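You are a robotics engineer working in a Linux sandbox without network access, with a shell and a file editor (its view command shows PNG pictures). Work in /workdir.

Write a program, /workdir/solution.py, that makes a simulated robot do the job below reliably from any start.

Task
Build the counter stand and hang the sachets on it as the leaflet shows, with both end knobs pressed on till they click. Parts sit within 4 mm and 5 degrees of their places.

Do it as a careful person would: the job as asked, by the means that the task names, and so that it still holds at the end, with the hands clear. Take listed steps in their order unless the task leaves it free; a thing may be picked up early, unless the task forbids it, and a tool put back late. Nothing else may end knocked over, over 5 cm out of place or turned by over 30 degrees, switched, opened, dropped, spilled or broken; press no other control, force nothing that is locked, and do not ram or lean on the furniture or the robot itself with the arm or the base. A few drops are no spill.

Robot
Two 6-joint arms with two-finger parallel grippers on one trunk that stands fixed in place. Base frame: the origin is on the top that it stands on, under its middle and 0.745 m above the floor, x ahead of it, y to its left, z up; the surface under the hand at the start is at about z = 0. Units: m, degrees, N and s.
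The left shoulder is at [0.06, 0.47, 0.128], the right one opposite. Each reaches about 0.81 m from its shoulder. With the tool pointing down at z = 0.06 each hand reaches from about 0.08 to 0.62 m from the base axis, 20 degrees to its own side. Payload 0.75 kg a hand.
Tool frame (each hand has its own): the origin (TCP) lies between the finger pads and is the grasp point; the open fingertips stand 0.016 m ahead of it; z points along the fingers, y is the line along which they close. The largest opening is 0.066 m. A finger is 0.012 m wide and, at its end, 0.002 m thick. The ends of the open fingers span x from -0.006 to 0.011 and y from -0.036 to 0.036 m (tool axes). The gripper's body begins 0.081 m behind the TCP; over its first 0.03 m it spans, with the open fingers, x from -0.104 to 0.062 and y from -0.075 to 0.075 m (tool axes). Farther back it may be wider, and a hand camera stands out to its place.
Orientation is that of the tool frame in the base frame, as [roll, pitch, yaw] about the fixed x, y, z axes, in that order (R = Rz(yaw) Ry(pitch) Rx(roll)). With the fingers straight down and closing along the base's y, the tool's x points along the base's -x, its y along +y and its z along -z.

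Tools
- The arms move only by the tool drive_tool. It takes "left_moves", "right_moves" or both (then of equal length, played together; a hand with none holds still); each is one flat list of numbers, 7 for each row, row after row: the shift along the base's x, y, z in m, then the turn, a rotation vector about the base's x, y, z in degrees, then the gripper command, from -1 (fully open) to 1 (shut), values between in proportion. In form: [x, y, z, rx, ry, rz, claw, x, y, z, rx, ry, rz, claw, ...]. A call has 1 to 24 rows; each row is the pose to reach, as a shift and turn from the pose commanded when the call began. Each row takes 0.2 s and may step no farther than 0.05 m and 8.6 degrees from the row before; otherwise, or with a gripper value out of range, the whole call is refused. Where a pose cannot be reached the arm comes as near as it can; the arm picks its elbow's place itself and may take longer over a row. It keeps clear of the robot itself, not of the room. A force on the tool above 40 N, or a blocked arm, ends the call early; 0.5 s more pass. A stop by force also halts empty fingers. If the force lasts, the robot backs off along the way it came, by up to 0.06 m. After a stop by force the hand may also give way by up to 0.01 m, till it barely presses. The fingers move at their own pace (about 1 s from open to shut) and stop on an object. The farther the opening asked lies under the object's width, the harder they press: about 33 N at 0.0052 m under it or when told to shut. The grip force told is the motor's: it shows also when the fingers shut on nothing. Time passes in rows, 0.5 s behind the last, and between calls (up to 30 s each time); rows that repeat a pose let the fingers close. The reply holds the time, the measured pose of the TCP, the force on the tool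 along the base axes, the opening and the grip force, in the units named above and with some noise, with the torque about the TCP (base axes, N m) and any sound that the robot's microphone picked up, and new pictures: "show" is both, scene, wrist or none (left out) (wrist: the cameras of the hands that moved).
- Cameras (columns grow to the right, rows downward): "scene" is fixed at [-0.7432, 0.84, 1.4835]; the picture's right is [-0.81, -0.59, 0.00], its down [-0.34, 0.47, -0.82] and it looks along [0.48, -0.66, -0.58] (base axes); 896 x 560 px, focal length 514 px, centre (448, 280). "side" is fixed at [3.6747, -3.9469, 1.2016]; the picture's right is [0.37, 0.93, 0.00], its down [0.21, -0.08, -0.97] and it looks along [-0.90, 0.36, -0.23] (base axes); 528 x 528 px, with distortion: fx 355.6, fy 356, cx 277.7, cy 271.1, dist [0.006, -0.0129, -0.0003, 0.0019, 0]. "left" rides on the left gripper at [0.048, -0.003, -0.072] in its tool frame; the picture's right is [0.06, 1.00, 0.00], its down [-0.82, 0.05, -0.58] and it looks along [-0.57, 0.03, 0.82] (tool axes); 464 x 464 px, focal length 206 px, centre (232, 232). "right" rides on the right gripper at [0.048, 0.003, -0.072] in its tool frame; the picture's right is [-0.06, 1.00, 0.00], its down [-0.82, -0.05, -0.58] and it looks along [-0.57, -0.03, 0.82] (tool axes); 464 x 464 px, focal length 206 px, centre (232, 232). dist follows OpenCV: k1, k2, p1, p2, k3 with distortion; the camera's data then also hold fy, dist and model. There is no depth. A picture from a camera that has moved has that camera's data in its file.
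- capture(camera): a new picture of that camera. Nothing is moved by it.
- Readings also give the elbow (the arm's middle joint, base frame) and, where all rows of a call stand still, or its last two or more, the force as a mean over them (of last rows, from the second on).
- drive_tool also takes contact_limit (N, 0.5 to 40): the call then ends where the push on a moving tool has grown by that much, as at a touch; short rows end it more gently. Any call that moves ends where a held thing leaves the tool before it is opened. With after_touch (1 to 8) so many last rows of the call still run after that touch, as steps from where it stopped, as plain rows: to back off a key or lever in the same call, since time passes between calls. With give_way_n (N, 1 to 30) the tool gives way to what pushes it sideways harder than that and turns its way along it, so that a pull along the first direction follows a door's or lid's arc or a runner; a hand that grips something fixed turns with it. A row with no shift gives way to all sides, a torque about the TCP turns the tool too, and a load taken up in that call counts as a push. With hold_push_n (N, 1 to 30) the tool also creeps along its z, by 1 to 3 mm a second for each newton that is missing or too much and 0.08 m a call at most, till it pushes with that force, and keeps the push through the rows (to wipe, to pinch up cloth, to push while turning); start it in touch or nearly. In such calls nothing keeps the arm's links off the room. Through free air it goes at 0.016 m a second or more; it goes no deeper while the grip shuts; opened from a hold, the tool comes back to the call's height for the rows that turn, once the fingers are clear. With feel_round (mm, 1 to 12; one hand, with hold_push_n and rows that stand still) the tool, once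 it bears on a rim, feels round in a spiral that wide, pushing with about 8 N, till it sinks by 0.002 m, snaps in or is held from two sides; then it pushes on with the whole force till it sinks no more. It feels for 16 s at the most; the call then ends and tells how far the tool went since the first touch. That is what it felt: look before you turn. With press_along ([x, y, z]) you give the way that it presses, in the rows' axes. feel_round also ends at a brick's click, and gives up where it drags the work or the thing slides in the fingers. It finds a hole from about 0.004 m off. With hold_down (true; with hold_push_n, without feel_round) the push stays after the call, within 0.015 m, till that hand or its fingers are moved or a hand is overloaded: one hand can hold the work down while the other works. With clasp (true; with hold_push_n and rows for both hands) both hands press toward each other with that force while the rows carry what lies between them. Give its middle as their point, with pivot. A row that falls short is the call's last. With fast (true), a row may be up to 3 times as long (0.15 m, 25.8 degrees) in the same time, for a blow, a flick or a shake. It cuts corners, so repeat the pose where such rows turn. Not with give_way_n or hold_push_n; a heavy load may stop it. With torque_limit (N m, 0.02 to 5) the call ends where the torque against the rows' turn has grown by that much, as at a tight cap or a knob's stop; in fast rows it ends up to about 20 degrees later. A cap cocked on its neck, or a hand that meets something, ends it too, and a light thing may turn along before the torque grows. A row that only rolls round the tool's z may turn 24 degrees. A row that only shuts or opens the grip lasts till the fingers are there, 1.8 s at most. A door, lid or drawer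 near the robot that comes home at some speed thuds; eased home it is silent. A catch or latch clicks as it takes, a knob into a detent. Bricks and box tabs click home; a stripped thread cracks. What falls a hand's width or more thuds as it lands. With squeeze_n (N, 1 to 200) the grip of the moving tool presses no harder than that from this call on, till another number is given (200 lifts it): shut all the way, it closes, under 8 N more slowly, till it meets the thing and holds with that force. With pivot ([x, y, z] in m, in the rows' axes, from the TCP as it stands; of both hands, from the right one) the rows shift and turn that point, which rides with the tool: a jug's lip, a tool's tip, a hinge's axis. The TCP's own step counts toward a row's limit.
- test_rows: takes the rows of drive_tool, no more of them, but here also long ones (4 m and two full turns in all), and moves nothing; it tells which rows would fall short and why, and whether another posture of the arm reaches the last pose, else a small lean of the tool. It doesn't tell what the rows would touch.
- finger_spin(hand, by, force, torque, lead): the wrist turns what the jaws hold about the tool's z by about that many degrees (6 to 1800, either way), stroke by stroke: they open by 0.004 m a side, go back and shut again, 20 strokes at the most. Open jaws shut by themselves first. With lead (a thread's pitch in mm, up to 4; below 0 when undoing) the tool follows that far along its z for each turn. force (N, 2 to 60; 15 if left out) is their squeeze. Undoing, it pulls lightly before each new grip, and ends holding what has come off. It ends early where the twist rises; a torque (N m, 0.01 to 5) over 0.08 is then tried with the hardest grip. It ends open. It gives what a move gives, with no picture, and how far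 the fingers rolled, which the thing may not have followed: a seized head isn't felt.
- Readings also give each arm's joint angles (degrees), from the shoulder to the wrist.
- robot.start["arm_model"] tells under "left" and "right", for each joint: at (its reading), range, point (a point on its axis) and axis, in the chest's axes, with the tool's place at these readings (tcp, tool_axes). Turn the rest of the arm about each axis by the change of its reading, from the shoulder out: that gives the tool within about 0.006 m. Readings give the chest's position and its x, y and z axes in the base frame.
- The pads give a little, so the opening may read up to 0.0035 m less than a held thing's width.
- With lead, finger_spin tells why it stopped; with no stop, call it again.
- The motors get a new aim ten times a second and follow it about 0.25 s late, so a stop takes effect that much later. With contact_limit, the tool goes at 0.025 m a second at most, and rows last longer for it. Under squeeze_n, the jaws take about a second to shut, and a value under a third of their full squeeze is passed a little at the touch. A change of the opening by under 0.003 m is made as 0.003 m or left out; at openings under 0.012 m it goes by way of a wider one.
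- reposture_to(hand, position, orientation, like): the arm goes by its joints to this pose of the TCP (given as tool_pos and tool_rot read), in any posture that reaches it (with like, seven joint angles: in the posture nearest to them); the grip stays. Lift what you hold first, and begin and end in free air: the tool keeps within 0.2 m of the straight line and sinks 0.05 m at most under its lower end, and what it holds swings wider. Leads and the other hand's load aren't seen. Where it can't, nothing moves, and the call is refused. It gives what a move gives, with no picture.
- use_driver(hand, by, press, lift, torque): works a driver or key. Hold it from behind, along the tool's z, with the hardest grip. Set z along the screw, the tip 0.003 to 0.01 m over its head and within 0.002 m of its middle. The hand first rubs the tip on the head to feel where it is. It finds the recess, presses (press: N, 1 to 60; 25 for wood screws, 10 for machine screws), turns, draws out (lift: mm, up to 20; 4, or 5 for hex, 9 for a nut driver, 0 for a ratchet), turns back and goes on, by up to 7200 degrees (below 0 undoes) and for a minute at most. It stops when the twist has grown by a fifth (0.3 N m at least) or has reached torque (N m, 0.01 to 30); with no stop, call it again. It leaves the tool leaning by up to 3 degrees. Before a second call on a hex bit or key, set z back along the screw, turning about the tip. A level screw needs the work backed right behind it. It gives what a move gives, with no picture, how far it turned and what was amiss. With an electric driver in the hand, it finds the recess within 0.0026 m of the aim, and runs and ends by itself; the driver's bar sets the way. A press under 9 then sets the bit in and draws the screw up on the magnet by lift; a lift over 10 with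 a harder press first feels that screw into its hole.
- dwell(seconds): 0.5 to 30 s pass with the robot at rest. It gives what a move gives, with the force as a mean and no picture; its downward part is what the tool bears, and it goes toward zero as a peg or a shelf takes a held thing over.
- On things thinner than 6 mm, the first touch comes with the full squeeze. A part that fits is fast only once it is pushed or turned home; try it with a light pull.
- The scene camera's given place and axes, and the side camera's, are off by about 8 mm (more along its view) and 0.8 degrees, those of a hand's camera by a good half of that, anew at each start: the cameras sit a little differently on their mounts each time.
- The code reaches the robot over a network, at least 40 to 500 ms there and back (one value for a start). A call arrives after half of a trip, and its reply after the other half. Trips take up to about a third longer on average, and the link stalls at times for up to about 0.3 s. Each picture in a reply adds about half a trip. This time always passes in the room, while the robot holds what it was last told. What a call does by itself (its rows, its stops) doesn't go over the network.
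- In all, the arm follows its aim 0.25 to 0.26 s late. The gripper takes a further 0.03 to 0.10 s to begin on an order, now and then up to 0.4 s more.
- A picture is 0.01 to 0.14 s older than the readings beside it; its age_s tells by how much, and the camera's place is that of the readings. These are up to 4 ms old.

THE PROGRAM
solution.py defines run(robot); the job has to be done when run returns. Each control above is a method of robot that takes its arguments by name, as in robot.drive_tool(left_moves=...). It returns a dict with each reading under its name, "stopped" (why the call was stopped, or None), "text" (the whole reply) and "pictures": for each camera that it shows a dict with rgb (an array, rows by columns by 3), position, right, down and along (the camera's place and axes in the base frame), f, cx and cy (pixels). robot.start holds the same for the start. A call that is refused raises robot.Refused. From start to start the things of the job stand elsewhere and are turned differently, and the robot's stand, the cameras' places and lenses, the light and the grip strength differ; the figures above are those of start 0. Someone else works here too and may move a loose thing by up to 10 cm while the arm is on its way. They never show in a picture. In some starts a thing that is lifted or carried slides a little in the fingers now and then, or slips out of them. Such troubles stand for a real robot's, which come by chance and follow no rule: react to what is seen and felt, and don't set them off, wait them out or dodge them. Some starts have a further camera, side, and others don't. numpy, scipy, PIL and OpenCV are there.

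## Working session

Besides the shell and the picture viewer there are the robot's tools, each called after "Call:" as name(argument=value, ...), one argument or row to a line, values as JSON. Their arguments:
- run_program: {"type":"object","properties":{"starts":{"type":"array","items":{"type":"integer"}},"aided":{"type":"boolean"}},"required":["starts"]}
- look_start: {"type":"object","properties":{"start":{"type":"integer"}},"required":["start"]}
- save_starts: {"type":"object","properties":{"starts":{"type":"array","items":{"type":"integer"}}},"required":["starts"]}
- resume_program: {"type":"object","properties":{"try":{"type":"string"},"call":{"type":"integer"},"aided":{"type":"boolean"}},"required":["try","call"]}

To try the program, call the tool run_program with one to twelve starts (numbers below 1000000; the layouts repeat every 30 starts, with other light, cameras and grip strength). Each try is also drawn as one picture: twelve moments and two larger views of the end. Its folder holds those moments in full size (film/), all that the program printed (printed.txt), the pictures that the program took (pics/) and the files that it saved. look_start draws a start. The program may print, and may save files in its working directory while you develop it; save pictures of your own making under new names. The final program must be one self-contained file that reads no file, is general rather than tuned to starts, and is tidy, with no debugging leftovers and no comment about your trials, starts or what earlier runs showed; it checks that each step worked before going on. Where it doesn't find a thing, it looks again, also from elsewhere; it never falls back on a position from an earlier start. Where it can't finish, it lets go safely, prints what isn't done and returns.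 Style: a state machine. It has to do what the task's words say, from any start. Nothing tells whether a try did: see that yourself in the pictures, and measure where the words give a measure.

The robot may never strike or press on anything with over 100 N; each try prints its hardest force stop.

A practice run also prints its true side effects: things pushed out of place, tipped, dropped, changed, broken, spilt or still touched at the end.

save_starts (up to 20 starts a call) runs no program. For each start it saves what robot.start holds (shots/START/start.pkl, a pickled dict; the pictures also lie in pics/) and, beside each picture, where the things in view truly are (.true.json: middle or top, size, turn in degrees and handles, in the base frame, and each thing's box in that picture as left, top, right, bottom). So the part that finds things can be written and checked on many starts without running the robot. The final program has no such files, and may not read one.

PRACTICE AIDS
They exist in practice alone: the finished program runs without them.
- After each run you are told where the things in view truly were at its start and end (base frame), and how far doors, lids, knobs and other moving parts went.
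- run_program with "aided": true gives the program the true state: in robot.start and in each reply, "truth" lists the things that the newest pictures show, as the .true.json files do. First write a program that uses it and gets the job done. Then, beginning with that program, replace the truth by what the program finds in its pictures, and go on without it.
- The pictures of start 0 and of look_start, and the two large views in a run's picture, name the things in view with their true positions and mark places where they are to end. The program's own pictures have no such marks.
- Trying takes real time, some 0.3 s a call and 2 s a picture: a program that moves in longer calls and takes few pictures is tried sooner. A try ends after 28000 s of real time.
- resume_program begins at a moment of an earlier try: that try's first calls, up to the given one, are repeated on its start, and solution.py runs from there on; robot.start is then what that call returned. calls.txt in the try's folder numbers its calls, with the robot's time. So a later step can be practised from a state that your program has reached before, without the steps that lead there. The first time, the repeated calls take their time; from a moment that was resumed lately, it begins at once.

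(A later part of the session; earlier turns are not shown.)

```bash
cd /workdir && cat src/70_bench.py
```

```text
# ----------------------------------------------------------------------------
# The bench: what is known about the things on it, and the looks that tell it.
# ----------------------------------------------------------------------------
SURVEY = (      # the left hand's x, y, z, yaw, lean and roll; the right hand mirrors them
    (0.19, 0.14, 0.28, -70, 10, -90), (0.37, 0.19, 0.29, 80, 5, 0), (0.37, 0.14, 0.3, 80, -15, 0),
    (0.19, 0.27, 0.29, 30, 30, 0), (0.25, 0.34, 0.29, 60, 35, 0), (0.29, 0.49, 0.27, -10, 45, -70),
    (0.23, 0.19, 0.27, -80, 35, 0), (0.37, 0.24, 0.27, -110, -15, 0), (0.26, 0.55, 0.28, -110, -15, 0),
    (0.35, 0.55, 0.3, -30, 0, 70), (0.36, 0.49, 0.29, -90, 30, 20), (0.27, 0.55, 0.3, -60, 30, 0))
FOUND = 0.27        # the least score of a thing that is found anew
SEEN = 0.25         # the least score of a thing that is seen again where it was expected


def survey_joints(hand, x, y, z, yaw, lean, roll):
    side = np.sign(SHOULDER[hand][1])
    return ik(hand, pose((x, side * y, z), hand_axes(side * yaw * DEG, lean * DEG, side * roll * DEG)))


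def fixtures(where, points):
    """A cloud over the robot's own body and over whatever stands around the worktop."""
    around = ~where & ~ROBOT_FEET
    depth = ndimage.distance_transform_edt(around) * CELL
    height = np.minimum(0.05 + depth, 0.1)
    tall = points[on_map(around & (depth > 0.02), points) & (points[:, 2] > 0.05) & (points[:, 2] < 0.4)
                  & (norm(points[:, :2] - (0.5, 0)) < 0.6) & (np.abs(points[:, 0] - 0.55) < 0.2)]
    if len(tall) >= 8:
        terms, keep = np.column_stack([tall[:, :2], np.ones(len(tall))]), slice(None)
        for _ in range(5):
            slope = np.linalg.lstsq(terms[keep], tall[keep, 2], rcond=None)[0]
            miss = np.abs(terms @ slope - tall[:, 2])
            keep = miss < 2.5 * np.median(miss) + MM
        board = cKDTree(tall[keep, :2]).query(SPOTS)[0] < 0.16
        height = np.where(board, np.clip(SPOTS @ slope[:2] + slope[2] + 0.015, 0.015, 0.3), height)
    shown = around & (depth < 0.2) & (np.indices(depth.shape).sum(0) % 2 == 0)
    clouds = [np.column_stack([SPOTS[shown], height[shown]])]
    clouds += [np.column_stack([SPOTS[shown & (depth < 0.01)], share * height[shown & (depth < 0.01)]]) for share in (0.4, 0.7)]
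    clouds += [Shape.skin(piece) for piece in ROBOT_BODY]
    return thinned(np.vstack(clouds), 8 * MM)


def grip_freedom(thing, tool, loose):
    """How a held thing may sit otherwise than believed: mostly it slides and turns between the pads."""
    x, y, z = tool[:3, :3].T
    lever, firm = thing.middle - tool[:3, 3], 0.3 + 0.3 * loose
    shifts = [np.r_[way, 0, 0, 0] for way in (2 * MM * loose * x, 1.5 * MM * firm * y, 2 * MM * loose * z)]
    turns = [np.r_[np.cross(way, lever), way] for way in (1.5 * DEG * firm * x, 2.5 * DEG * loose * y, 1.5 * DEG * firm * z)]
    return np.column_stack(shifts + turns)


def seat_freedom(shape, loose):
    """How a part may sit on the stand otherwise than believed."""
    turn = {FOOT: 0, RAIL: 0.3, HEADER: 0.3, SACHET: 6}.get(shape, 0)
    return freedom(MM, 0.4 * MM, (3 if shape is SACHET else 0.4) * DEG, turn * DEG) * max(loose, 0.6)


class Bench:
    def __init__(self, rig):
        self.rig, self.things = rig, []
        self.views = []     # of the bench since a thing was last moved
        self.gains = dict.fromkeys(HANDS, np.ones(3, np.float32))
        self.where = ~ROBOT_FEET
        self.fixtures = fixtures(self.where, np.zeros((0, 3)))

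    def loose(self, places):
        placed = [place.thing for place in places]
        return [thing for thing in solids(self.things) if thing not in placed]

    def present(self):
        return [thing for thing in solids(self.things) if not thing.lost]

    def room(self, hand, without=(), extra=(), floor=0.0):
        held = [arm.held for arm in self.rig.arms.values()]
        clouds = [thing.cloud() for thing in self.present() if thing not in [*without, *held]]
        return Room(self.rig.arms[hand], [self.fixtures, *clouds, *extra], np.maximum(ground_map(self.things), floor))

    def view(self, hand, picture):
        arm, other = self.rig.arms[hand], self.rig.arms[other_hand(hand)]
        view = View(arm.model, picture, arm.width)
        view.screens = hand_planes(other.tool, other.width)
        balance(view, self.gains[hand])
        return view

    def look(self, hand):
        view = self.view(hand, self.rig.call("capture", camera=hand)["pictures"][hand])
        self.rig.arms[hand].q = view.q
        return view

    def survey(self):
        """Looks over the bench with both hands, calibrates the arms on the pictures and finds the kit."""
        rig, views, mounts = self.rig, [], {hand: [] for hand in HANDS}
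        rig.follow(paced({hand: [arm.q, survey_joints(hand, 0.28, 0.22, 0.29, 0, 0, 0)] for hand, arm in rig.arms.items()}, FAST))
        for hand in HANDS:
            rig.synchronise(hand)
        for stop in SURVEY:
            reply = rig.follow(paced({hand: [arm.q, survey_joints(hand, *stop)] for hand, arm in rig.arms.items()}, FAST), show="wrist")
            for hand in HANDS:
                mounts[hand].append(inv(read_tool(reply, hand)) @ read_camera(reply["pictures"][hand]))
                views.append(self.view(hand, reply["pictures"][hand]))
        for hand, arm in rig.arms.items():
            M = np.array(mounts[hand])
            arm.model.nominal_mount = pose(M[:, :3, 3].mean(0), Rotation.from_matrix(M[:, :3, :3]).mean().as_matrix())
        self.study(views)

    def study(self, views):
        for view in views:
            view.place()
        bundle = Bundle({hand: arm.model for hand, arm in self.rig.arms.items()}, views)
        for scale in (30, 10, 4, 2, 1, 0.7, 0.7):
            bundle.step(scale)
        for view in views:
            view.gain = np.ones(3, np.float32)
        for hand in HANDS:
            self.gains[hand] = WOOD / np.median(np.vstack([wood_samples(view, 1) for view in views if view.hand == hand]), 0)
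        for view in views:
            balance(view, self.gains[view.hand])
        self.things = [Thing(shape, colour, np.eye(4)) for shape, colour, count in KIT for _ in range(count)]
        for thing in self.things:
            thing.lost, thing.searches = True, 1
        self.find(views, [thing for thing in self.things if thing.shape in (TRAY, FOOT, RAIL)], ~ROBOT_FEET)
        refine(bundle, self.known(), 3)
        self.where = worktop(Votes(views), self.known())
        self.find(views, [thing for thing in self.things if thing.lost], self.where)
        refine(bundle, self.known(), 3)
        self.things = [thing for thing in self.things if not (thing.lost and thing.shape is TRAY)]
        self.fixtures, self.views = fixtures(self.where, bundle.sure_points()), views

    def known(self):
        return [thing for thing in self.things if not thing.lost]

    def find(self, views, wanted, where):
        """Looks for lost things in the views."""
        votes = None
        for (shape, colour), group in itertools.groupby(wanted, lambda thing: (thing.shape, thing.colour)):
            group = list(group)
            if votes is None or shape is POST:
                votes = Votes(views, self.known())
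            for thing, (score, found) in zip(group, detect(votes, shape, colour, len(group), self.known(), where)):
                LOG("find", thing, score, found.middle / MM, angle(found.T[:3, 2], EZ) / DEG)  #dev
                if score > (0.1 if shape is TRAY else FOUND):
                    thing.T, thing.lost, thing.searches = found.T, False, 0

    def review(self, views, loose):
        """Checks in new views that the loose things are where they were, and looks for those that are not."""
        self.views, doubted = self.views[len(views) - 40:] + views, []
        for thing in loose:
            chosen = [] if thing.lost else best_views(thing, views)
            if len(chosen) > 2 and not self.sight(thing, chosen, loose_freedom(thing.shape, 0.6, 0.5)):
                doubted.append(thing)
        for thing in doubted:
            thing.lost = True
        self.find(self.views, [thing for thing in self.things if thing.lost], self.where)
        for thing in doubted:
            thing.lost = False

    def sight(self, thing, views, free, search=True, least=SEEN):
        """Fits a thing where it is expected; tells whether it is there."""
        result = fit(thing, thing.T, views, free, self.present(), search)
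        match = paint_match(thing, result.T, views, self.present())
        LOG("sight", thing, result.score, result.count, match, (apply(result.T, thing.shape.middle) - thing.middle) / MM, angle(result.T[:3, 2], EZ) / DEG)  #dev
        seen = (result.score > least and result.count >= (8 if thing.shape is KNOB else 12) and match > 0.15
                and (thing.shape not in (RAIL, HEADER) or ends_match(thing, result.T, views, self.present())))
        if seen:
            thing.T = result.T
        return seen

    def align(self, views, stand, apart, target, reach):
        """Sets right, by all views at once: the stand, its parts `apart`, each arm's bias and the first hand's grip.

        Tells which of these were seen.  All twists are about the target."""
        arms = [self.rig.arms[view.hand] for view in views]
        held, tool = arms[0].held, views[0].tool
        sigmas = {"stand": freedom(2 * MM * reach, 0, 0, 0.5 * DEG * reach)}
        sigmas.update({arm: freedom(1.5 * MM, 1.5 * MM, 0.4 * DEG, 0.4 * DEG) for arm in arms})
        sigmas.update({thing: recentred(thing.T[:3, 3], target) @ seat_freedom(thing.shape, reach) for thing in apart})
        if held:
            held.T = tool @ arms[0].grip
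            sigmas[held] = recentred(held.middle, target) @ grip_freedom(held, tool, reach)
        F = {key: np.hstack([sigma * (other is key) for other, sigma in sigmas.items()]) for key in sigmas}
        base = Group([thing for thing in stand if thing not in apart], target)
        bodies = [("stand", base, np.eye(4), view, arm.bias, F[arm] + F["stand"]) for view, arm in zip(views, arms)]
        bodies += [(thing, thing, thing.T, view, arm.bias, F[arm] + F["stand"] + F[thing]) for thing in apart for view, arm in zip(views, arms)]
        bodies += [(held, held, held.T, view, arm.bias @ inv(arms[0].bias), F[arm] - F[arms[0]] + F[held])
                   for view, arm in zip(views[::-1], arms[::-1]) if held]
        orders = (bodies, bodies[::-1]) if reach > 0.5 else [bodies]
        _, x, seen = max((self.weigh(order, target, reach) for order in orders), key=lambda outcome: outcome[0])
        for view, arm in zip(views, arms):
            arm.bias = nudged(np.eye(4), F[arm] @ x, target)
            view.carry(inv(arm.bias))
        for thing in dict.fromkeys(stand + apart):
            thing.T = nudged(thing.T, (F["stand"] + F.get(thing, 0)) @ x, target)
        if held:
            arms[0].grip = inv(tool) @ spun_like(held.shape, nudged(held.T, F[held] @ x, target), held.T)
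            held.T = views[0].tool @ arms[0].grip
        LOG("  aligned", *[v for key in F for v in (getattr(key, "hand", key), (F[key] @ x)[:3] / MM)])  #dev
        return seen

    def weigh(self, bodies, target, reach):
        """Fits the bodies one by one, each near where those before put it: how well all fits, the unknowns, what was seen."""
        sightings, seen, merit, worth, count = [], set(), {}, 0.0, bodies[0][-1].shape[1]
        x, spread = fused(sightings, count)
        for key, body, T, view, bias, slopes in bodies:
            middle = apply(T, body.shape.middle)
            slopes = recentred(target, middle) @ slopes
            U, S, _ = np.linalg.svd(slopes @ spread @ slopes.T + freedom(0.7 * MM, 0.7 * MM, 0.2 * DEG, 0.2 * DEG) ** 2)
            guess = nudged(T, slopes @ x, middle) if sightings and reach > 0.5 else bias @ T
            free = U * np.sqrt(S) * min(1, 0.2 + reach)
            result = fit(body, guess, [view], free, self.present(), search=reach > 0.5)
            odd = norm(np.linalg.solve(free, twist_of(result.T @ inv(guess), middle)))
            LOG("  saw", view.hand[0], key, result.score, result.count, twist_of(result.T @ inv(T), target)[:3] / MM, odd)  #dev
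            merit[key] = merit.get(key, 0) + (result.score - SEEN) * result.count
            if result.score > SEEN + 0.03 * max(odd - 3, 0) and result.count >= 8:
                seen.add(key)
                worth += (result.score - SEEN) * min(result.count, 60)
                sightings.append((slopes, twist_of(result.T @ inv(T), middle), result.rows * min(2, math.sqrt(60 / result.count))))
                x, spread = fused(sightings, count)
        LOG("  saw worth", worth, x @ x)  #dev
        return worth - 0.25 * x @ x, x, {key for key in seen if merit[key] > 0}

    def measure_grip(self, arm):
        """Looks how the thing sits in a hand and tells whether it does; a knob or a sachet that is edge on shows little."""
        thing, view = arm.held, self.look(arm.hand)
        tool, clear = view.tool, thing.shape not in (SACHET, KNOB) or arm.grasp.lying
        thing.T = tool @ arm.grip
        seen = any(self.sight(thing, [view], grip_freedom(thing, tool, loose), clear) for loose in ((1.0, 3.0) if clear else [0.3]))
        arm.grip = inv(tool) @ spun_like(thing.shape, thing.T, tool @ arm.grip)
        thing.T = tool @ arm.grip
        SHOT(self, [view], thing.middle)  #dev
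        return seen or thing.shape in (SACHET, KNOB)
```

```bash
cd /workdir && sed -n 1,330p src/80_job.py
```

```text
# ----------------------------------------------------------------------------
# The job, as a state machine: each state does one thing and returns the next.
# ----------------------------------------------------------------------------
FOOT_DRAG, FOOT_LIFT = 9.0, 6.0                 # N at the pin while the foot is swung
KNOB_PUSHES = (10, 16, 21, 25, 29, 33, 37)      # N, one after the other till the knob clicks
DOME_GAP, DOME_BACK = 12 * MM, 17 * MM          # the fingertips' gap on a knob's dome, and how far that is behind their grasp
TRIALS = [radius * MM * np.array([math.cos(2.4 * k), math.sin(2.4 * k)])       # how far aside each trial on a pin is made
          for k, radius in enumerate((0, 0, 1.5, 1.8, 2, 2.3))]
SWEEP = [np.array([x, y, 0]) for x in (0.16, 0.36) for y in (-0.42, -0.22, -0.05, 0.05, 0.22, 0.42)]
TALLEST = 0.14      # of the loose things; the hands stay over it while one is lost


def levelled(T, about):
    """A pose that is nearly upright, set quite upright about a point of the thing."""
    return turned(T, swing(T[:3, 2], EZ), apply(T, about)) if T[2, 2] > math.cos(4 * DEG) else T


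def gripping(arm, grasp):
    return max(grasp.width - 4.5 * MM, 0.8 * MM) < arm.width < grasp.width + 3 * MM


class Job:
    MOST_TROUBLES = 25

    def __init__(self, robot):
        self.rig = Rig(robot)
        self.arms, self.bench = self.rig.arms, Bench(self.rig)
        self.planner, self.places = Planner(self.bench), leaflet()
        self.carry = self.seat = self.swing = None
        self.watched, self.unchecked, self.doubts = False, False, []
        self.troubles = self.setbacks = self.swings = self.corrections = 0

    def run(self, state):
        while state:
            try:
                state = state()
            except Trouble as trouble:
                self.note(trouble)
                state = self.recover if self.troubles < self.MOST_TROUBLES else self.finish

    def note(self, trouble):
        print("Trouble:", trouble)
        self.troubles += 1

    # Moves.
    def travel(self, hand, onward, opening):
        """Takes a hand, clear of everything, to the start of a joint path; the other hand makes way if need be."""
        arm, other = self.arms[hand], self.arms[other_hand(hand)]
        width = arm.width if arm.held else max(opening, arm.width)
        for making_way in (False, True):
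            if making_way:
                self.rest(other.hand)
            cloud = arm_cloud(other, other.q, other.width)
            if Room(arm, [cloud]).gaps(onward, width, True).min() > 0.02:
                route = self.bench.room(hand, extra=[cloud]).route(arm.q, onward[0], width, making_way)
                if route is not None:
                    return self.run_route(arm, route, opening)
        raise Trouble("no clear way was found for the %s hand" % hand)

    def run_route(self, arm, route, opening):
        arm.opening = opening
        rows = [paced({arm.hand: part}, STEADY if clearance < 0.025 else 0.03 if arm.held else FAST)[arm.hand] for part, clearance in route]
        self.rig.follow({arm.hand: np.vstack(rows)})
        if arm.adrift:
            self.rig.synchronise(arm.hand)
        if arm.held:
            arm.held.T = arm.tool @ arm.grip

    def rest(self, hand):
        arm, other = self.arms[hand], self.arms[other_hand(hand)]
        if np.abs(arm.q - rest_joints(arm)).max() > 2 * DEG:
            route = self.bench.room(hand, extra=[arm_cloud(other, other.q, other.width)]).route(arm.q, rest_joints(arm), arm.width)
            if route is None:
                raise Trouble("the %s hand finds no clear way back" % hand)
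            self.run_route(arm, route, arm.opening)

    def approach(self, hand, opening, *poses):
        """Travels to the first of the tool poses, with the way through the others free of the other arm."""
        self.travel(hand, self.arms[hand].line(*poses), opening)

    def watch(self, hand, target, points, extra=(), screens=(), floor=0.0, **wishes):
        """Brings a hand's camera to see the points; tells whether it could."""
        arm, other = self.arms[hand], self.arms[other_hand(hand)]
        room = self.bench.room(hand, extra=[arm_cloud(other, other.q, other.width), *extra], floor=floor)
        for goal in self.planner.vantage(hand, target, points, room, screens, **wishes):
            route = room.route(arm.q, goal, arm.width, thorough=False)
            if route is not None:
                self.run_route(arm, route, arm.opening)
                return True
        return False

    def take(self, hand, thing, grasp, stance, onward=()):
        """Brings a hand down on a thing, steering by its camera, and closes it; gives the tool pose aimed at."""
        arm, rig = self.arms[hand], self.rig
        tips = apply(grasp.G, (FINGER_X, 0, FINGER_TIP - 8 * MM))
        self.bench.views = []
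        self.approach(hand, grasp.opening, shifted(stance @ grasp.G, HOVER * EZ), stance @ grasp.G, *onward)
        for rise, reach in ((0.025, 1.3), (0, 0.5)):
            view = self.bench.look(hand)
            thing.T = levelled(thing.T, thing.shape.middle)
            thing.lost = not self.bench.sight(thing, [view], loose_freedom(thing.shape, reach, 0.3))
            SHOT(self, [view], apply(thing.T, tips))  #dev
            if thing.lost:
                raise Trouble("the %s is not where it was" % thing)
            thing.T = spun_like(thing.shape, thing.T, stance)
            goal = shifted(levelled(thing.T, tips) @ grasp.G, rise * EZ)
            rig.move(hand, shifted(goal, (arm.tool[2, 3] - goal[2, 3]) * 0.7 * EZ), goal)
        rig.settle(hand, goal, np.zeros(3), 1.2 * MM)
        if gap(arm.tool, goal)[0] > 4.5 * MM:
            self.planner.failures += [self.carry] * 2 * bool(self.carry)
            rig.move(hand, shifted(arm.tool, HOVER * EZ))
            raise Trouble("the %s hand does not get to the %s" % (hand, thing))
        rig.set_fingers(hand, 0.0, grasp.squeeze)
        LOG("grip", arm.width / MM, grasp.width / MM, (arm.tool[:3, 3] - goal[:3, 3]) / MM)  #dev
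        if not gripping(arm, grasp):
            thing.lost = True
            rig.set_fingers(hand, grasp.opening)
            rig.move(hand, shifted(arm.tool, HOVER * EZ))
            raise Trouble("the fingers did not close on the %s" % thing)
        return goal

    def draw_off(self):
        """Takes the held thing off the pins or the peg, if it is on them; tells whether it was."""
        arm, place = self.arms[self.carry.hand], self.carry.place
        arm.held.T = arm.tool @ arm.grip
        way = place.way_out(arm.held) if place else []
        if way:
            here = place.miss(arm.held).mean(0) * (place.along == 0, 0, 1)
            self.rig.move(arm.hand, *[shifted(arm.tool, place.seat()[:3, :3] @ (shift - here)) for shift in way], speed=CREEP, free=False)
        return bool(way)

    def let_go(self, back=None):
        """Opens the hand and draws it back, the usual way for its grasp or by a given shift."""
        arm = self.arms[self.carry.hand]
        back = HOVER * (arm.tool @ arm.grip)[:3, :3] @ arm.grasp.back if back is None else back
        arm.held = None
        self.rig.set_fingers(arm.hand, arm.grasp.opening)
        self.rig.move(arm.hand, shifted(arm.tool, back), speed=SLOW * 1.5)

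    # Looks.
    def stand(self):
        return [place.thing for place in self.places if place.thing and place.shape not in (SACHET, KNOB)]

    def vacant(self):
        """The vacant places of the first step that is not done."""
        vacant = [place for place in self.places if place.thing is None]
        return [place for place in vacant if place.step == vacant[0].step]

    def sense(self, reach=0.3):
        """Looks with both hands at the carried thing and at what is to bear it; a knob is all but hidden by the fingers."""
        hand, thing, place = self.carry.hand, self.carry.thing, self.carry.place
        target, held = apply(place.seat(), place.holes.mean(0)), self.arms[hand].held
        supports = [support.thing for support in place.supports if support.shape is not FOOT]
        for reach in (reach, 1.2, 2.5):
            views = [self.bench.look(h) for h in (hand, other_hand(hand))[:1 + self.watched]]
            seen = self.bench.align(views, self.stand(), supports + [thing] * (not held), target, reach)
            SHOT(self, views, target)  #dev
            if seen - {thing} and (thing in seen or thing.shape is KNOB):
                return
        if not seen - {thing}:
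            raise Trouble("the stand is not seen where it was")
        thing.lost = not held
        raise Trouble("the %s is not seen %s" % (thing, "in the hand" if held else "on the stand"))

    def aim(self, seat, shift):
        """The tool pose that has the held thing at a shift from its seat."""
        arm = self.arms[self.carry.hand]
        return arm.bias @ spun_like(arm.held.shape, seat @ pose(shift), arm.held.T) @ inv(arm.grip)

    def look_over(self, spots):
        """Views of the spots from high up, each from another side than those before."""
        views = []
        for k, spot in enumerate(spots):
            hands = sorted(HANDS, key=lambda hand: norm(spot - SHOULDER[hand]) + 0.12 * (hand == HANDS[k % 2]))
            sights = [unit(spot - view.eye) for view in self.bench.views + views if norm((spot - view.eye)[:2]) < 0.3]
            points = spot + 0.08 * SPHERE * (1, 1, 0)
            screens = [planes for thing in self.stand() for planes in thing.planes()]
            for hand in hands:
                if self.watch(hand, spot, points, screens=screens, floor=TALLEST, unlike=sights[-4:], distance=0.3, pitch=60 * DEG):
                    views.append(self.bench.look(hand))
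                    break
        return views

    # States.
    def survey(self):
        self.bench.survey()
        return self.choose

    def choose(self):
        """Decides what is next: to look for a thing, to check the work, or to go on with the first step that is not done."""
        vacant, self.carry, self.setbacks = self.vacant(), None, 0
        if self.doubts or self.sought():
            return self.search
        if self.unchecked and all(place.shape is not SACHET for place in vacant):
            return self.inspect
        if not any(place.takes(thing) and not thing.lost for place in vacant for thing in self.bench.loose(self.places)):
            return self.finish
        if vacant[0].shape is FOOT:
            return self.clear_way
        self.carry = self.planner.next_carry(self.places, vacant)
        return self.pick

    def sought(self):
        """The lost things that are worth another search; those that are needed now are worth more."""
        return [thing for thing in self.bench.things
                if thing.lost and thing.searches < 2 + 2 * any(place.takes(thing) for place in self.vacant())]

    def search(self):
        """Looks around where things went missing or went wrong, and the next time all over the bench."""
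        bench, sought = self.bench, self.sought()
        near = self.doubts + [thing.middle for thing in sought if not thing.searches]
        spots = [point * (1, 1, 0) + 0.04 * axis_rot(2, k * math.pi / 2) @ EX for point in near[:2] for k in range(4)]
        self.doubts = []
        for thing in sought:
            thing.searches += 1
        views = self.look_over(spots or SWEEP)
        bench.review(views, bench.loose(self.places[1:] if len(self.stand()) == 1 else self.places))
        for place, thing in itertools.product(self.vacant(), sought):
            if thing.lost and place.takes(thing) and place.shape is not FOOT and not place.thing:
                thing.T = place.seat()
                thing.lost = not bench.sight(thing, best_views(thing, views), loose_freedom(thing.shape, 1.5, 0.5), least=0.4)
                if not thing.lost and place.holds(thing) and place.shape is not KNOB:
                    place.admit(thing)
        SHOT(self, views, np.zeros(3))  #dev
        return self.choose

    def foot(self):
        return next(thing for thing in self.bench.things if thing.shape is FOOT)

    def clear_way(self):
        """Plans how the heavy foot is walked round to face the robot, and stands aside what is in its way."""
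        foot, planner = self.foot(), self.planner
        yaw = yaw_of(foot.T[:3, 0])
        astray = max(abs(foot.T[0, 3] - STAND_X) / 0.03, abs(wrap(math.pi - yaw)) / (9 * DEG))
        if astray > 1 + 0.25 * max(self.swings - 3, 0):
            walks = planner.walks(foot)
            self.swing = cheapest(planner.swing(foot, walk) for walk in walks if walk.cost < walks[0].cost + 1.5)
            walk = self.swing or walks[0]
            swept, later = ([Thing(FOOT, foot.colour, T) for T in poses] for poses in (walk.path, walk.later))
            others = [thing for thing in self.bench.loose(self.places) if thing is not foot]
            for thing in sorted(others, key=lambda thing: -thing.middle[2]):
                if (covered([thing]) & covered(swept, 0.008)).any():
                    self.carry = planner.parking(thing, keep_out=covered(swept + later, 0.04))
                    if self.carry:
                        return self.pick
            if self.swing:
                return self.walk
            if astray > 2:
                pins = np.vstack([apply(T, box([0], [walk.y], (0.04, 0.08, 0.12))) for T in walk.path[:4]])
                self.carry = planner.clearing(pins, others, covered(swept + later, 0.07))
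                if self.carry:
                    return self.pick
        foot.T, self.places[0].thing = flat_pose(*foot.T[:2, 3], 0, yaw), foot
        return self.choose

    def walk(self):
        """Swings one end of the foot by its pin, easing its weight."""
        foot, rig, (_, _, path, _, hand, grasp) = self.foot(), self.rig, self.swing
        arm = self.arms[hand]
        self.swings += 1
        grip = inv(path[0]) @ self.take(hand, foot, grasp, path[0], path[1:] @ grasp.G)
        try:
            rig.drag(hand, path @ grip, FOOT_DRAG, FOOT_LIFT)
        except Trouble as trouble:
            self.note(trouble)
            rig.bumps = []
        foot.T = path[norm((path @ grip - arm.tool)[:, :3, 3]).argmin()]
        rig.set_fingers(hand, grasp.opening)
        rig.move(hand, shifted(arm.tool, HOVER * EZ), speed=STEADY)
        view = self.bench.look(hand)
        foot.lost = not self.bench.sight(foot, [view], freedom(5 * MM, 2 * MM, 0.3 * DEG, 2.5 * DEG))
        SHOT(self, [view], foot.middle)  #dev
        LOG("foot", foot.T[:2, 3] / MM, yaw_of(foot.T[:3, 0]) / DEG, "planned", path[-1][:2, 3] / MM, yaw_of(path[-1][:3, 0]) / DEG)  #dev
        return self.choose

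    def pick(self):
        _, hand, thing, grasp, stance, _, place = self.carry
        arm = self.arms[hand]
        goal = self.take(hand, thing, grasp, stance)
        arm.held, arm.grasp, self.rig.clicks = thing, grasp, 0
        arm.grip = shifted(inv(grasp.G), (inv(arm.tool) @ goal)[:3, 3] * (1, 0, 1))
        if not self.draw_off():
            self.rig.move(hand, shifted(arm.tool, HOVER * EZ), speed=STEADY)
        seen = self.bench.measure_grip(arm)
        if not gripping(arm, grasp):
            raise Trouble("the %s did not stay in the hand" % thing)
        if not seen and thing.misgrips < 2 and goal[2, 3] < TALLEST:
            self.rig.move(hand, goal, free=False)
            self.let_go(HOVER * EZ)
            thing.T, thing.lost, thing.misgrips = stance, True, thing.misgrips + 1
            raise Trouble("the %s does not sit in the hand as it should" % thing)
        return self.bring if place else self.park

    def park(self):
        """Sets the held thing down on the bench."""
        hand, goal = self.carry.hand, self.carry.goal
        arm, thing = self.arms[hand], self.carry.thing
        self.approach(hand, 0.0, shifted(goal, HOVER * EZ) @ inv(arm.grip), goal @ inv(arm.grip))
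        self.bench.measure_grip(arm)
        self.rig.move(hand, shifted(goal, 8 * MM * EZ) @ inv(arm.grip))
        self.rig.move(hand, shifted(goal, -3 * MM * EZ) @ inv(arm.grip), speed=CREEP, free=False)
        thing.T, thing.parked = arm.tool @ arm.grip, thing.parked + 1
        LOG("parked at", thing.T[:3, 3] / MM)  #dev
        thing.T[2, 3] = goal[2, 3]
        self.let_go()
        view = self.bench.look(hand)
        thing.lost = not self.bench.sight(thing, [view], loose_freedom(thing.shape, 1.0, 0.4))
        SHOT(self, [view], thing.middle)  #dev
        return self.choose

    def bring(self):
        """Carries the thing to just before its place, and the other hand to where it sees both."""
        hand, thing, place = self.carry.hand, self.carry.thing, self.carry.place
        arm, seat = self.arms[hand], place.seat()
        final = self.carry.goal @ inv(arm.grip)
        self.approach(hand, 0.0, shifted(final, seat[:3, :3] @ place.ready), final)
        way = arm.line(arm.tool, final, shifted(final, HOVER * self.carry.goal[:3, :3] @ arm.grasp.back))
        holes = sorted(apply(seat @ pose(place.poised), place.holes), key=lambda hole: norm(hole - SHOULDER[other_hand(hand)]))
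        sight = holes[0] - (arm.tool @ arm.model.mount())[:3, 3]
        before = [unit(holes[0] - self.arms[other_hand(hand)].tool[:3, 3])] * min(self.setbacks, 1)
        self.watched = self.watch(
            other_hand(hand), 0.8 * holes[0] + 0.2 * holes[-1], np.vstack([hole + 12 * MM * SPHERE for hole in holes[:1] + holes]),
            [arm_cloud(arm, way[::3], arm.grasp.opening)],
            hand_planes(arm.tool, arm.width) + [planes for other in self.bench.present() if other is not thing for planes in other.planes()],
            unlike=[unit(sight), unit(sight * (1, 1, 0)), *before])
        for arm in self.arms.values():
            arm.bias = np.eye(4)
        self.sense(1.0)
        self.sense(0.6)
        return self.engage
```

```bash
cd /workdir && sed -n 331,480p src/80_job.py; cat dev/hook.py dev/dry.py dev/u.py dev/lg.sh dev/ed.py
```

```text
    def engage(self):
        """Lines the holes up with the pins or the peg and tries them on, a little aside if they bear on the tips."""
        hand, thing, place = self.carry.hand, self.carry.thing, self.carry.place
        for attempt, step in enumerate(TRIALS):
            aside = np.insert(step, place.along, 0)
            for _ in range(4 if attempt < 2 else 2):
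                self.rig.move(hand, self.aim(place.seat(), place.poised + aside))
                self.sense()
                miss = place.miss(thing, place.poised + aside)
                LOG("poised", miss / MM, angle(thing.T[:3, 2], EZ) / DEG)  #dev
                if norm(np.delete(miss, place.along, 1)).max() < place.play and np.abs(miss[:, place.along]).max() < 2.5 * MM:
                    break
            self.seat = place.seat() @ pose(aside)
            for stage in place.entry:
                self.rig.move(hand, *[self.aim(self.seat, shift) for shift in stage], speed=CREEP, free=False)
                self.sense()
                miss = place.miss(thing, stage[-1])
                LOG("entry", miss / MM, angle(thing.T[:3, 2], EZ) / DEG)  #dev
                if miss[:, place.along].max() > 3.5 * MM or norm(np.delete(miss, place.along, 1)).max() > 5 * MM:
                    break
            else:
                return self.press if thing.shape is KNOB else self.lower
            self.draw_off()
            self.sense(1.2)
        raise Trouble("the %s does not go on" % thing)

    def lower(self):
        """Runs the thing home."""
        hand, thing, place = self.carry.hand, self.carry.thing, self.carry.place
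        way = place.onward
        for _ in range(3):
            self.rig.move(hand, *[self.aim(self.seat, shift) for shift in way], speed=CREEP, free=False)
            self.sense()
            miss = place.miss(thing)[:, place.along]
            LOG("home", place.miss(thing) / MM, angle(thing.T[:3, 2], EZ) / DEG)  #dev
            if np.abs(miss).max() < {SACHET: 1.2, POST: 5}.get(thing.shape, 3) * MM:
                break
            way = [way[-1] - 0.6 * np.clip(miss.mean(), -3 * MM, 3 * MM) * np.eye(3)[place.along]]
        if norm(place.miss(thing)).max() > 7 * MM:
            raise Trouble("the %s does not go home" % thing)
        return self.release

    def press(self):
        """Sets the fingertips on the knob's dome and presses harder and harder till it clicks."""
        arm, rig = self.arms[self.carry.hand], self.rig
        touch = arm.tool @ pose(-DOME_BACK * EZ)
        self.let_go(-(DOME_BACK + 6 * MM) * touch[:3, 2])
        if not rig.clicks:
            rig.set_fingers(arm.hand, DOME_GAP)
            rig.move(arm.hand, touch, speed=CREEP, free=False)
            rest = arm.q
            try:
                for force in itertools.takewhile(lambda _: not rig.clicks, KNOB_PUSHES):
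                    rig.push(arm.hand, rest, -force * EZ)
                    LOG("push", force, (arm.tool - arm.model.tool(rest))[:3, 3] / MM, arm.width / MM)  #dev
                SHOT(self, [self.bench.look(h) for h in HANDS], self.carry.thing.middle)  #dev
                rig.push(arm.hand, rest, np.zeros(3))
            except Trouble as trouble:
                self.note(trouble)
                rig.bumps = []
            rig.set_fingers(arm.hand, arm.grasp.opening)
        rig.move(arm.hand, shifted(arm.tool, 0.7 * HOVER * EZ), speed=SLOW * 1.5)
        if not rig.clicks:
            raise Trouble("the knob does not click")
        return self.check

    def release(self):
        self.let_go()
        return self.check

    def check(self):
        """Looks whether the thing sits in its place."""
        thing, place = self.carry.thing, self.carry.place
        if thing.shape is not KNOB:
            self.sense(1.5)
            LOG("left", place.miss(thing) / MM, gap(spun_like(thing.shape, place.seat(), thing.T), thing.T)[1] / DEG)  #dev
            if not place.holds(thing):
                self.sense(1.0)
                self.corrections += 1
                if not place.holds(thing) and (self.corrections < 8 or norm(place.miss(thing)).max() > 8 * MM):
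                    raise Trouble("the %s does not sit in its place" % thing)
        place.admit(thing)
        self.unchecked = thing.shape is SACHET or not self.vacant()
        return self.choose

    def inspect(self):
        """Looks at the front of the stand with both hands; the place of a sachet that is gone or astray is vacant again."""
        hung = [place for place in self.places if place.thing and place.shape is SACHET]
        row = hung[-len(PEG_YS):]
        self.unchecked = False
        row.sort(key=lambda place: -place.thing.middle[1])
        for hand, near in zip(HANDS, (row[:2], row[2:])):
            holes = np.array([apply(place.thing.T, place.holes[0]) for place in near])
            screens = [planes for thing in self.stand() for planes in thing.planes()]
            if not self.watch(hand, holes.mean(0), np.vstack([hole + 15 * MM * SPHERE for hole in holes]), screens=screens,
                              unlike=[EX], pitch=45 * DEG):
                continue
            for reach in (1.0, 0.6):
                view = self.bench.look(hand)
                seen = self.bench.align([view], self.stand(), [place.thing for place in near], holes.mean(0), reach)
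                SHOT(self, [view], holes.mean(0))  #dev
            for place in near:
                LOG("inspect", place, place.thing in seen, place.miss(place.thing) / MM, gap(spun_like(SACHET, place.seat(), place.thing.T), place.thing.T)[1] / DEG)  #dev
                thing = place.thing
                thing.lost = thing not in seen and paint_match(thing, thing.T, [view], self.bench.present()) < 0.15
                if thing.lost or not place.holds(thing) and self.vacant() and self.corrections < 8:
                    print("The %s is not in its place any more." % thing)
                    place.thing, self.corrections = None, self.corrections + 1
        return self.choose

    def recover(self):
        """Goes on after a trouble: with what the hand still holds, or else from a new look at the bench."""
        carry, self.setbacks = self.carry, self.setbacks + 1
        self.planner.failures += [carry] * bool(carry)
        self.doubts, self.rig.bumps = self.doubts + self.rig.bumps, []
        arm = self.arms[carry.hand] if carry else None
        if arm and arm.held and arm.width < arm.grasp.width and not gripping(arm, arm.grasp):
            arm.held.T, arm.held.lost, arm.held = arm.tool @ arm.grip, True, None
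        for empty in self.arms.values():
            if not empty.held and empty.opening == 0:
                self.rig.set_fingers(empty.hand, empty.width + 15 * MM)
        if not (arm and arm.held):
            return self.choose
        if arm.held.shape is KNOB and self.rig.clicks and carry.place and carry.place.way_out(arm.held):
            return self.release
        self.draw_off()
        if not self.bench.measure_grip(arm) or self.setbacks > 1:
            self.carry = self.planner.parking(arm.held) or carry._replace(goal=carry.stance, place=None)
        return self.bring if self.carry.place else self.park

    def finish(self):
        """Sets down what is still held, takes the hands clear and tells what is not done."""
        for hand, arm in self.arms.items():
            try:
                if arm.held:
                    self.draw_off()
                    self.carry = self.planner.parking(arm.held) or self.carry._replace(goal=self.carry.stance, place=None)
                    self.park()
                self.rest(hand)
            except Trouble as trouble:
                self.note(trouble)
        undone = [str(place) for place in self.places if place.thing is None]
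        print("Not done: " + "; ".join(undone) if undone else "The stand is built.")


def run(robot):
    job = Job(robot)
    job.run(job.survey)
# dev only: logging, overlay shots, checkpoints
import pickle as _pk, time as _tm, traceback as _tb, builtins as _bi
_S = dict(calls=0, t=0.0, shots=0, t0=_tm.time(), views=[])
def _fmt(a):
    if isinstance(a, (list, np.ndarray)) and len(a) and not isinstance(np.ravel(a)[0], str): return '[' + ' '.join('%.1f' % x for x in np.ravel(a)) + ']'
    if isinstance(a, (float, np.floating)): return '%.2f' % a
    return str(a)
def LOG(*a):
    with open('log.txt', 'a') as f: f.write('%d %.0f ' % (_S['calls'], _S['t']) + ' '.join(map(_fmt, a)) + '\n')
def print(*a): LOG('PRINT', *a); _bi.print(_S['calls'], *[str(x)[:150] for x in a])
class _P(_pk.Pickler):
    def persistent_id(s, o):
        if isinstance(o, Shape): return ('shape', o.kind)
        if isinstance(o, type) and globals().get(o.__name__) is o and o.__module__ == Shape.__module__: return ('cls', o.__name__)
        if isinstance(o, _Rec): return ('robot', 0)
class _U(_pk.Unpickler):
    def persistent_load(s, p):
        if p[0] == 'shape': return globals()[p[1].upper()]
        return globals()[p[1]] if p[0] == 'cls' else _S.get('robot')
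def SHOT(job, views, target):
    _S['shots'] += 1; os.makedirs('s', exist_ok=True)
    with open('s/%d.pkl' % _S['calls'], 'wb') as f:
        _P(f).dump(dict(views=views, target=np.array(target), things=_S['job'].bench.things, carry=_S['job'].carry, grips={h: (a.grip, a.held) for h, a in _S['job'].arms.items()}))
class _Rec:
    def __init__(s, robot): s._r = robot; s.Refused = robot.Refused; s.start = robot.start
    def __getattr__(s, n):
        def f(**k):
            r = getattr(s._r, n)(**k); _S['calls'] += 1; _S['t'] = r.get('time', _S['t'])
            extra = [l for l in r['text'].split('\n') if not l.startswith(('time', 'left', 'right', 'chest'))] if n != 'capture' else []
            extra = [l for l in extra if 'stops so far' not in l and 'head pan' not in l]
            if _S.get('forces') and n != 'capture': LOG('F', *[x for h in HANDS for x in (h[0], np.array(r[h + '_contact_force']), r[h + '_width'] / MM)])
            if extra: LOG('REPLY', n, *extra)
            _S['reply'] = r
            return r
        return f
def _wrap(name):
    f = getattr(Job, name)
    def g(self):
        _S['job'] = self
        if name not in ('choose', 'clear_way') or True:
            os.makedirs('c', exist_ok=True)
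            if name != 'survey' and not os.path.exists('c/%d.pkl' % _S['calls']):
                with open('c/%d.pkl' % _S['calls'], 'wb') as o: _P(o).dump((self, name, _S['calls']))
        c = self.carry
        LOG('==', name, *((c.hand, c.thing, c.place or c.goal[:2, 3] / MM, 'lean', round(angle(c.grasp.G[:3, 2], -EZ) / DEG), 'cost', c.cost) if name == 'pick' else ()))
        return f(self)
    setattr(Job, name, g)
for _n in STATES: _wrap(_n)
_learn = Arm.learn
def _l(self, goal):
    with open('err.txt', 'a') as f: f.write('%d %s %s\n' % (_S['calls'], self.hand, ' '.join('%.3f' % x for x in np.r_[self.way, (goal - self.q) / DEG, self.trim[[0, 2]].ravel() / DEG, goal / DEG, (fk(self.hand, self.q) - fk(self.hand, goal))[:3, 3] / MM])))
    _learn(self, goal)
Arm.learn = _l
def _renew(job):
    new = leaflet(); old = job.places
    for n, o in zip(new, old): n.thing = o.thing
    if job.carry and job.carry.place: job.carry = job.carry._replace(place=new[old.index(job.carry.place)])
    job.places = new
    class R: start = _pk.load(open('/workdir/shots/0/start.pkl', 'rb')); Refused = KeyError
    fresh = Job(R)
    for a, b in ((job, fresh), (job.bench, fresh.bench), (job.rig, fresh.rig), (job.planner, fresh.planner), *[(job.arms[h], fresh.arms[h]) for h in HANDS], *[(t, Thing(t.shape, t.colour, t.T)) for t in job.bench.things]):
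        for k, v in vars(b).items(): vars(a).setdefault(k, v)
Job.MOST_TROUBLES = 7
def run(robot):
    robot = _S['robot'] = _Rec(robot)
    try:
        if RESUME and robot.start['time'] > 0:
            best = min(RESUME.split(','), key=lambda p: sum(np.abs(a.q - ik(h, read_tool(robot.start, h))).sum() for h, a in _U(open(p, 'rb')).load()[0].arms.items())) if ',' in RESUME else RESUME
            job, name, _S['calls'] = _U(open(best, 'rb')).load(); job.troubles = 0; LOG('resumed', best); _renew(job)
            job.run(getattr(job, name))
        else:
            job = Job(robot); job.run(job.survey)
    except Exception:
        LOG('CRASH', _tb.format_exc()); _bi.print('CRASH', _tb.format_exc()[-300:])
    LOG('END real', _tm.time() - _S['t0'], 'cpu', _tm.process_time())
# kinematic dry run of the planner on cached layouts:  python dev/dry.py [-v] S...
exec(open('/workdir/dev/u.py').read())
VERB='-v' in sys.argv
def fake_job(s):
    m,V,th,D=detected(s)
    class R: start=pickle.load(open('/workdir/shots/0/start.pkl','rb')); Refused=KeyError
    job=Job(R); b=job.bench
    for h,a in job.arms.items(): a.model=m[h]; a.q=survey_joints(h,*SURVEY[-1]); a.adrift=False
    b.things=th; b.where=D['where']; b.fixtures=fixtures(b.where,D['points'][D['err']<.6]); job.rows=0
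    def play(commands,**k): job.rows+=len(next(iter(commands.values())))+4
    def follow(rows,free=True,**k):
        play(rows)
        for h,r in rows.items(): job.arms[h].q=r[-1]; job.arms[h].width=job.arms[h].opening if not job.arms[h].held else job.arms[h].width
    job.rig.follow=follow; job.sought=lambda:[]
    return job,V
def lean(T): return angle(T[:3,2],-EZ)/DEG
def dry(s):
    job,V=fake_job(s); state=job.choose; out=[]; t0=time.time(); rig=job.rig; n=0
    try:
      while state!=job.finish:
        n+=1
        if '-f' in sys.argv and job.places[0].thing: break
        if n>90: raise Trouble('endless')
        if state==job.walk:
            foot=job.foot(); p=job.swing; job.swings+=1
            job.approach(p.hand,.031,shifted(p.path[0]@p.grasp.G,HOVER*EZ),*(p.path@p.grasp.G))
            foot.T=p.path[-1]; job.arms[p.hand].q=job.arms[p.hand].model.joints(shifted(foot.T@p.grasp.G,HOVER*EZ))
            out.append('slide%s(%.1f %d,%d,%d)'%(p.hand[0],p.cost,*foot.T[:2,3]/MM,yaw_of(-foot.T[:3,0])/DEG)); state=job.choose
        elif state==job.pick:
            c=job.carry; a=job.arms[c.hand]; g=c.grasp
            out.append('%s%s%s%s:%.1f'%(c.hand[0].upper(),c.thing.shape.kind[0],'' if c.thing.upright else '_','' if c.place else '>(%d,%d)'%tuple(c.goal[:2,3]*100),c.cost))
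            if VERB: print(c.thing,c.place,c.hand,'lean',round(lean(g.G)),'cost %.1f'%c.cost,'%.0fs'%(time.time()-t0))
            job.approach(c.hand,g.opening,shifted(c.stance@g.G,HOVER*EZ),c.stance@g.G)
            a.held,a.grasp,a.grip,a.width=c.thing,g,inv(g.G),g.width; a.opening=0
            if c.place:
                job.sense=lambda *k:None; job.bring()
                if not job.watched: out[-1]+='!W'
                c.place.thing=c.thing
            else: job.approach(c.hand,0,shifted(c.goal,HOVER*EZ)@g.G,c.goal@g.G); c.thing.parked+=1
            c.thing.T=c.goal; a.held=None; a.width=a.opening=g.opening
            a.q=a.model.joints(shifted(c.goal@g.G,HOVER*c.goal[:3,:3]@g.back)); state=job.choose
        else: state=state()
      [job.rest(h) for h in HANDS]
      if job.vacant(): raise Trouble('undone %s'%job.vacant()[0])
    except Trouble as t: out.append('## '+str(t))
    short=[o for o in out if VERB or '>' in o or '#' in o or '!' in o or 'slide' in o or float(o.split(':')[1])>3.5]
    print(s,'n%d %ds cpu%d'%(len(out),job.rows*.2,time.time()-t0),*short,flush=True)
    return job,V
if "-k" in sys.argv: Planner.foot_path=lambda self,foot: np.array([flat_pose(*foot.T[:2,3],0,yaw_of(foot.T[:3,0]))]*2)
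if __name__=="__main__":
    for s in [int(a) for a in sys.argv[1:] if a[0]!="-"]: dry(s)
import os
os.environ['OPENBLAS_NUM_THREADS']='1'
exec(open('/workdir/dev/t.py').read())
for _f in sorted(glob.glob('/workdir/src/[1-8]*.py')): exec(compile(open(_f).read(),_f,'exec'))
import time,sys
def LOG(*a): pass
def SHOT(*a): pass
def load_views(run,models=None):
    L=pickle.load(open(f'/workdir/runs/{run}/log.pkl','rb'))
    P=[(i,h,r) for i,(n,k,r) in enumerate(L) for h in HANDS if h in r.get('pictures',{}) and h+'_width' in r]
    if models is None:
        models={}
        for h in HANDS:
            M=np.array([inv(read_tool(r,h))@read_camera(r['pictures'][h]) for i,g,r in P if g==h])
            models[h]=ArmModel(h,pose(M[:,:3,3].mean(0),Rotation.from_matrix(M[:,:3,:3]).mean().as_matrix()))
    V=[]
    for i,h,r in P: V.append(View(models[h],r['pictures'][h],r[h+'_width'])); V[-1].i=i
    return models,V
def showp(models):
    for h,m in models.items():
        p=m.params; print(h[0],'off',np.round(p[:6]/DEG,2),'tilt',np.round(p[6:8]/DEG,2),'sh',np.round(p[8:11]/MM,1),'cam',np.round(p[11:14]/MM,1),np.round(p[14:17]/DEG,2),'flex',np.round(p[17:]/DEG,2))
def ortho(v,O,U,W,ur,wr,s=5,grid=10):
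    "image of the plane O+u*U+w*W (mm ranges), s px/mm, w upward"
    u=np.arange(ur[0]*s,ur[1]*s)/s; w=np.arange(wr[1]*s,wr[0]*s,-1)/s
    P=np.array(O)+u[None,:,None]*MM*np.array(U)+w[:,None,None]*MM*np.array(W)
    px,_=v.project(P); im=cv2.remap(v.rgb,px[...,0].astype('f4'),px[...,1].astype('f4'),cv2.INTER_CUBIC); o=im.copy()
    for a in range(-300,1200,grid):
        if ur[0]<=a<ur[1]: x=int((a-ur[0])*s); cv2.line(o,(x,0),(x,9999),(0,255,255),1); cv2.putText(im,str(a),(x-6,im.shape[0]-3),0,.38,(0,0,255),1)
        if wr[0]<=a<wr[1]: y=int((wr[1]-a)*s); cv2.line(o,(0,y),(9999,y),(0,255,255),1); cv2.putText(im,str(a),(0,y+4),0,.38,(0,0,255),1)
    return cv2.addWeighted(im,.75,o,.25,0)
def tri(obs):
    A=np.zeros((3,3));b=np.zeros(3)
    for v,p in obs: d=v.rays(p); M=np.eye(3)-np.outer(d,d); A+=M;b+=M@v.eye
    X=np.linalg.solve(A,b); return X
def load_cal(run,cal=None):
    C=pickle.load(open(f'/workdir/runs/{cal or run}/cal.pkl','rb')); models={h:ArmModel(h,C[h][0]) for h in C}
    for h in C: models[h].params=C[h][1]
    return load_views(run,models)

import zlib
def records(run,pix=True):
    f=open(f'/workdir/runs/{run}/rec.pkl','rb'); L=[]
    while True:
        try: L.append(pickle.load(f))
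        except EOFError: break
    if pix:
        P={}
        for p in glob.glob(f'/workdir/runs/{run}/pics/*.png'):
            if 'left' in p or 'right' in p:
                im=np.ascontiguousarray(cv2.imread(p)[...,::-1]); P[zlib.crc32(im.tobytes())]=im
        for n,k,r in L:
            if n!='note':
                for c,p in (r.get('pictures') or {}).items(): p['rgb']=P.get(p['rgb'])
    return L
def rec_views(run):
    L=records(run); P=[(i,h,r) for i,(n,k,r) in enumerate(L) if n not in('note','start') for h in HANDS if h in (r.get('pictures') or {})]
    models={}
    for h in HANDS:
        M=np.array([inv(read_tool(r,h))@read_camera(r['pictures'][h]) for i,g,r in P if g==h and h+'_tool_pos' in r])
        models[h]=ArmModel(h,pose(M[:,:3,3].mean(0),Rotation.from_matrix(M[:,:3,:3]).mean().as_matrix()))
    V=[]
    for i,h,r in P: V.append(View(models[h],r['pictures'][h],r.get(h+'_width',.066))); V[-1].i=i
    return models,V
def truth(s): return json.load(open(f'/workdir/shots/{s%30}/pics/000_scene.true.json'))['things']
def survey(s):
    C=pickle.load(open(f'/workdir/cache/{s}.pkl','rb')); models={h:ArmModel(h,C['mount'][h]) for h in HANDS}
    for h in HANDS: models[h].params=C['params'][h].copy()
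    return models,[View(models[h],p,w) for h,p,w in C['pics']],C
LAY=list(range(30))+[32]
def balance_all(V):
    for h in HANDS:
        W=[v for v in V if v.hand==h]
        if not W: continue
        g=WOOD/np.median(np.vstack([wood_samples(v,1) for v in W]),0)
        for v in W: balance(v,g)
def overlay(v,things,s=3,around=None,size=None,others=()):
    im=cv2.resize(np.uint8(255*np.clip(v.rgb*v.gain/255,0,1)**.8),None,fx=s,fy=s,interpolation=cv2.INTER_CUBIC)
    for t in things:
        o=outline(t,t.T,v,in_front(v,t,t.T,others),400)
        if o is None: continue
        for p in (v.project(o[0])[0]+.5)*s-.5: cv2.circle(im,tuple(np.int32(np.round(p*8))),6,(0,255,255),-1,cv2.LINE_AA,3)
    if around is not None:
        c,z=v.project(np.array(around)); r=int(size*v.f/max(z,.03)*s); c=np.int32(c*s)
        im=cv2.resize(cv2.getRectSubPix(im,(2*r,2*r),(float(c[0]),float(c[1]))),(300,300),interpolation=cv2.INTER_AREA if r>150 else cv2.INTER_CUBIC)
    return im
COL={'hazelnut':'orange','pistachio':'green','chickpea':'blue','raisin':'purple'}
def match_truth(t,TR):
    L=[r for r in TR if t.shape.kind in r['name'] and COL.get(r['name'].split()[0],t.colour)==t.colour]
    if not L: return None
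    return min(L,key=lambda r:norm(np.array(r['centre'])-t.middle))
def compare(t,TR):
    r=match_truth(t,TR)
    if r is None: return None
    d=(t.middle-np.array(r['centre']))/MM; tilt=angle(t.T[:3,2],EZ)/DEG-r['tilt']
    dy=wrap(yaw_of(-t.T[:3,1])-(r['yaw']+180)*DEG)/DEG
    if t.shape.symmetry==2: dy=(dy+90)%180-90
    if t.shape.symmetry==0: dy=0
    return d,tilt,dy
SH={s.kind:s for s in (FOOT,RAIL,HEADER,SACHET,POST,KNOB,TRAY)}
def detected(s):
    m,V,C=survey(s); D=pickle.load(open(f'/workdir/cache/d{s}.pkl','rb'))
    for h in m: m[h].params=D['params'][h].copy()
    for v in V: v.place()
    balance_all(V)
    return m,V,[Thing(SH[k],c,T) for k,c,T in D['things']],D
def topview(V,things=(),where=None,z=.008,fine=3):
    A=np.array([np.dstack([flattened(v,np.uint8(np.clip(v.rgb*v.gain,0,255)),z,fine,cv2.INTER_LINEAR),flattened(v,clear_pixels(v),z,fine)]) for v in V])
    S=np.where(A[...,3:]>0,A[...,:3].astype(np.uint16),999); S.sort(0); n=(A[...,3]>0).sum(0)
    im=np.ascontiguousarray(np.uint8(np.minimum(np.take_along_axis(S,(n//2)[None,...,None].clip(0,len(V)-1),0)[0],255)))
    if where is not None:
        w=cv2.resize(np.uint8(where),None,fx=fine,fy=fine,interpolation=0); im[w-cv2.erode(w,np.ones((3,3)))>0]=(255,0,255)
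    for t in things:
        for p in t.shape.pieces:
            c=(apply(t.T,p)[:,:2]-GRID_LOW[:2])/CELL*fine
            cv2.polylines(im,[cv2.convexHull(np.int32(np.round(c[:,::-1]*8)))],True,(0,255,255),1,cv2.LINE_AA,3)
    return np.ascontiguousarray(im[::-1,::-1])
#!/bin/sh
# sh dev/lg.sh RUN S [from call] : short log
awk -v f=${3:-0} '$1>=f || $1+0==0 && f==0' /workdir/runs/$1_start$2/log.txt | grep -v "find\| sight\|== choose\|== clear\|  saw\|fused\|  aligned\|== bring\|== engage\|== lower\|== park\|== walk" | cut -c1-${4:-170} | awk '{ if ($3=="poised"||$3=="entry"||$3=="home"||$3=="left"||$3=="grip") {c=$1; $1="";$2=""; printf "%s%s;", ($3=="poised"?"":" "c), $0} else printf "\n%s", $0 } END {print ""}' | sed 's/  */ /g; s/poised/p/g'
def sub(f,a,b,n=1):
    import glob
    f=glob.glob('/workdir/src/%s_*.py'%f)[0] if str(f).isdigit() else '/workdir/'+f
    t=open(f).read(); assert t.count(a)==n,(f,a[:60],t.count(a)); open(f,'w').write(t.replace(a,b))
def between(f,a,z,b):
    "replace from a up to (not including) z"
    import glob
    f=glob.glob('/workdir/src/%s_*.py'%f)[0] if str(f).isdigit() else '/workdir/'+f
    t=open(f).read(); assert t.count(a)==1,(f,a,t.count(a)); i=t.index(a); j=t.index(z,i+len(a)) if z else len(t); open(f,'w').write(t[:i]+b+t[j:])
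```

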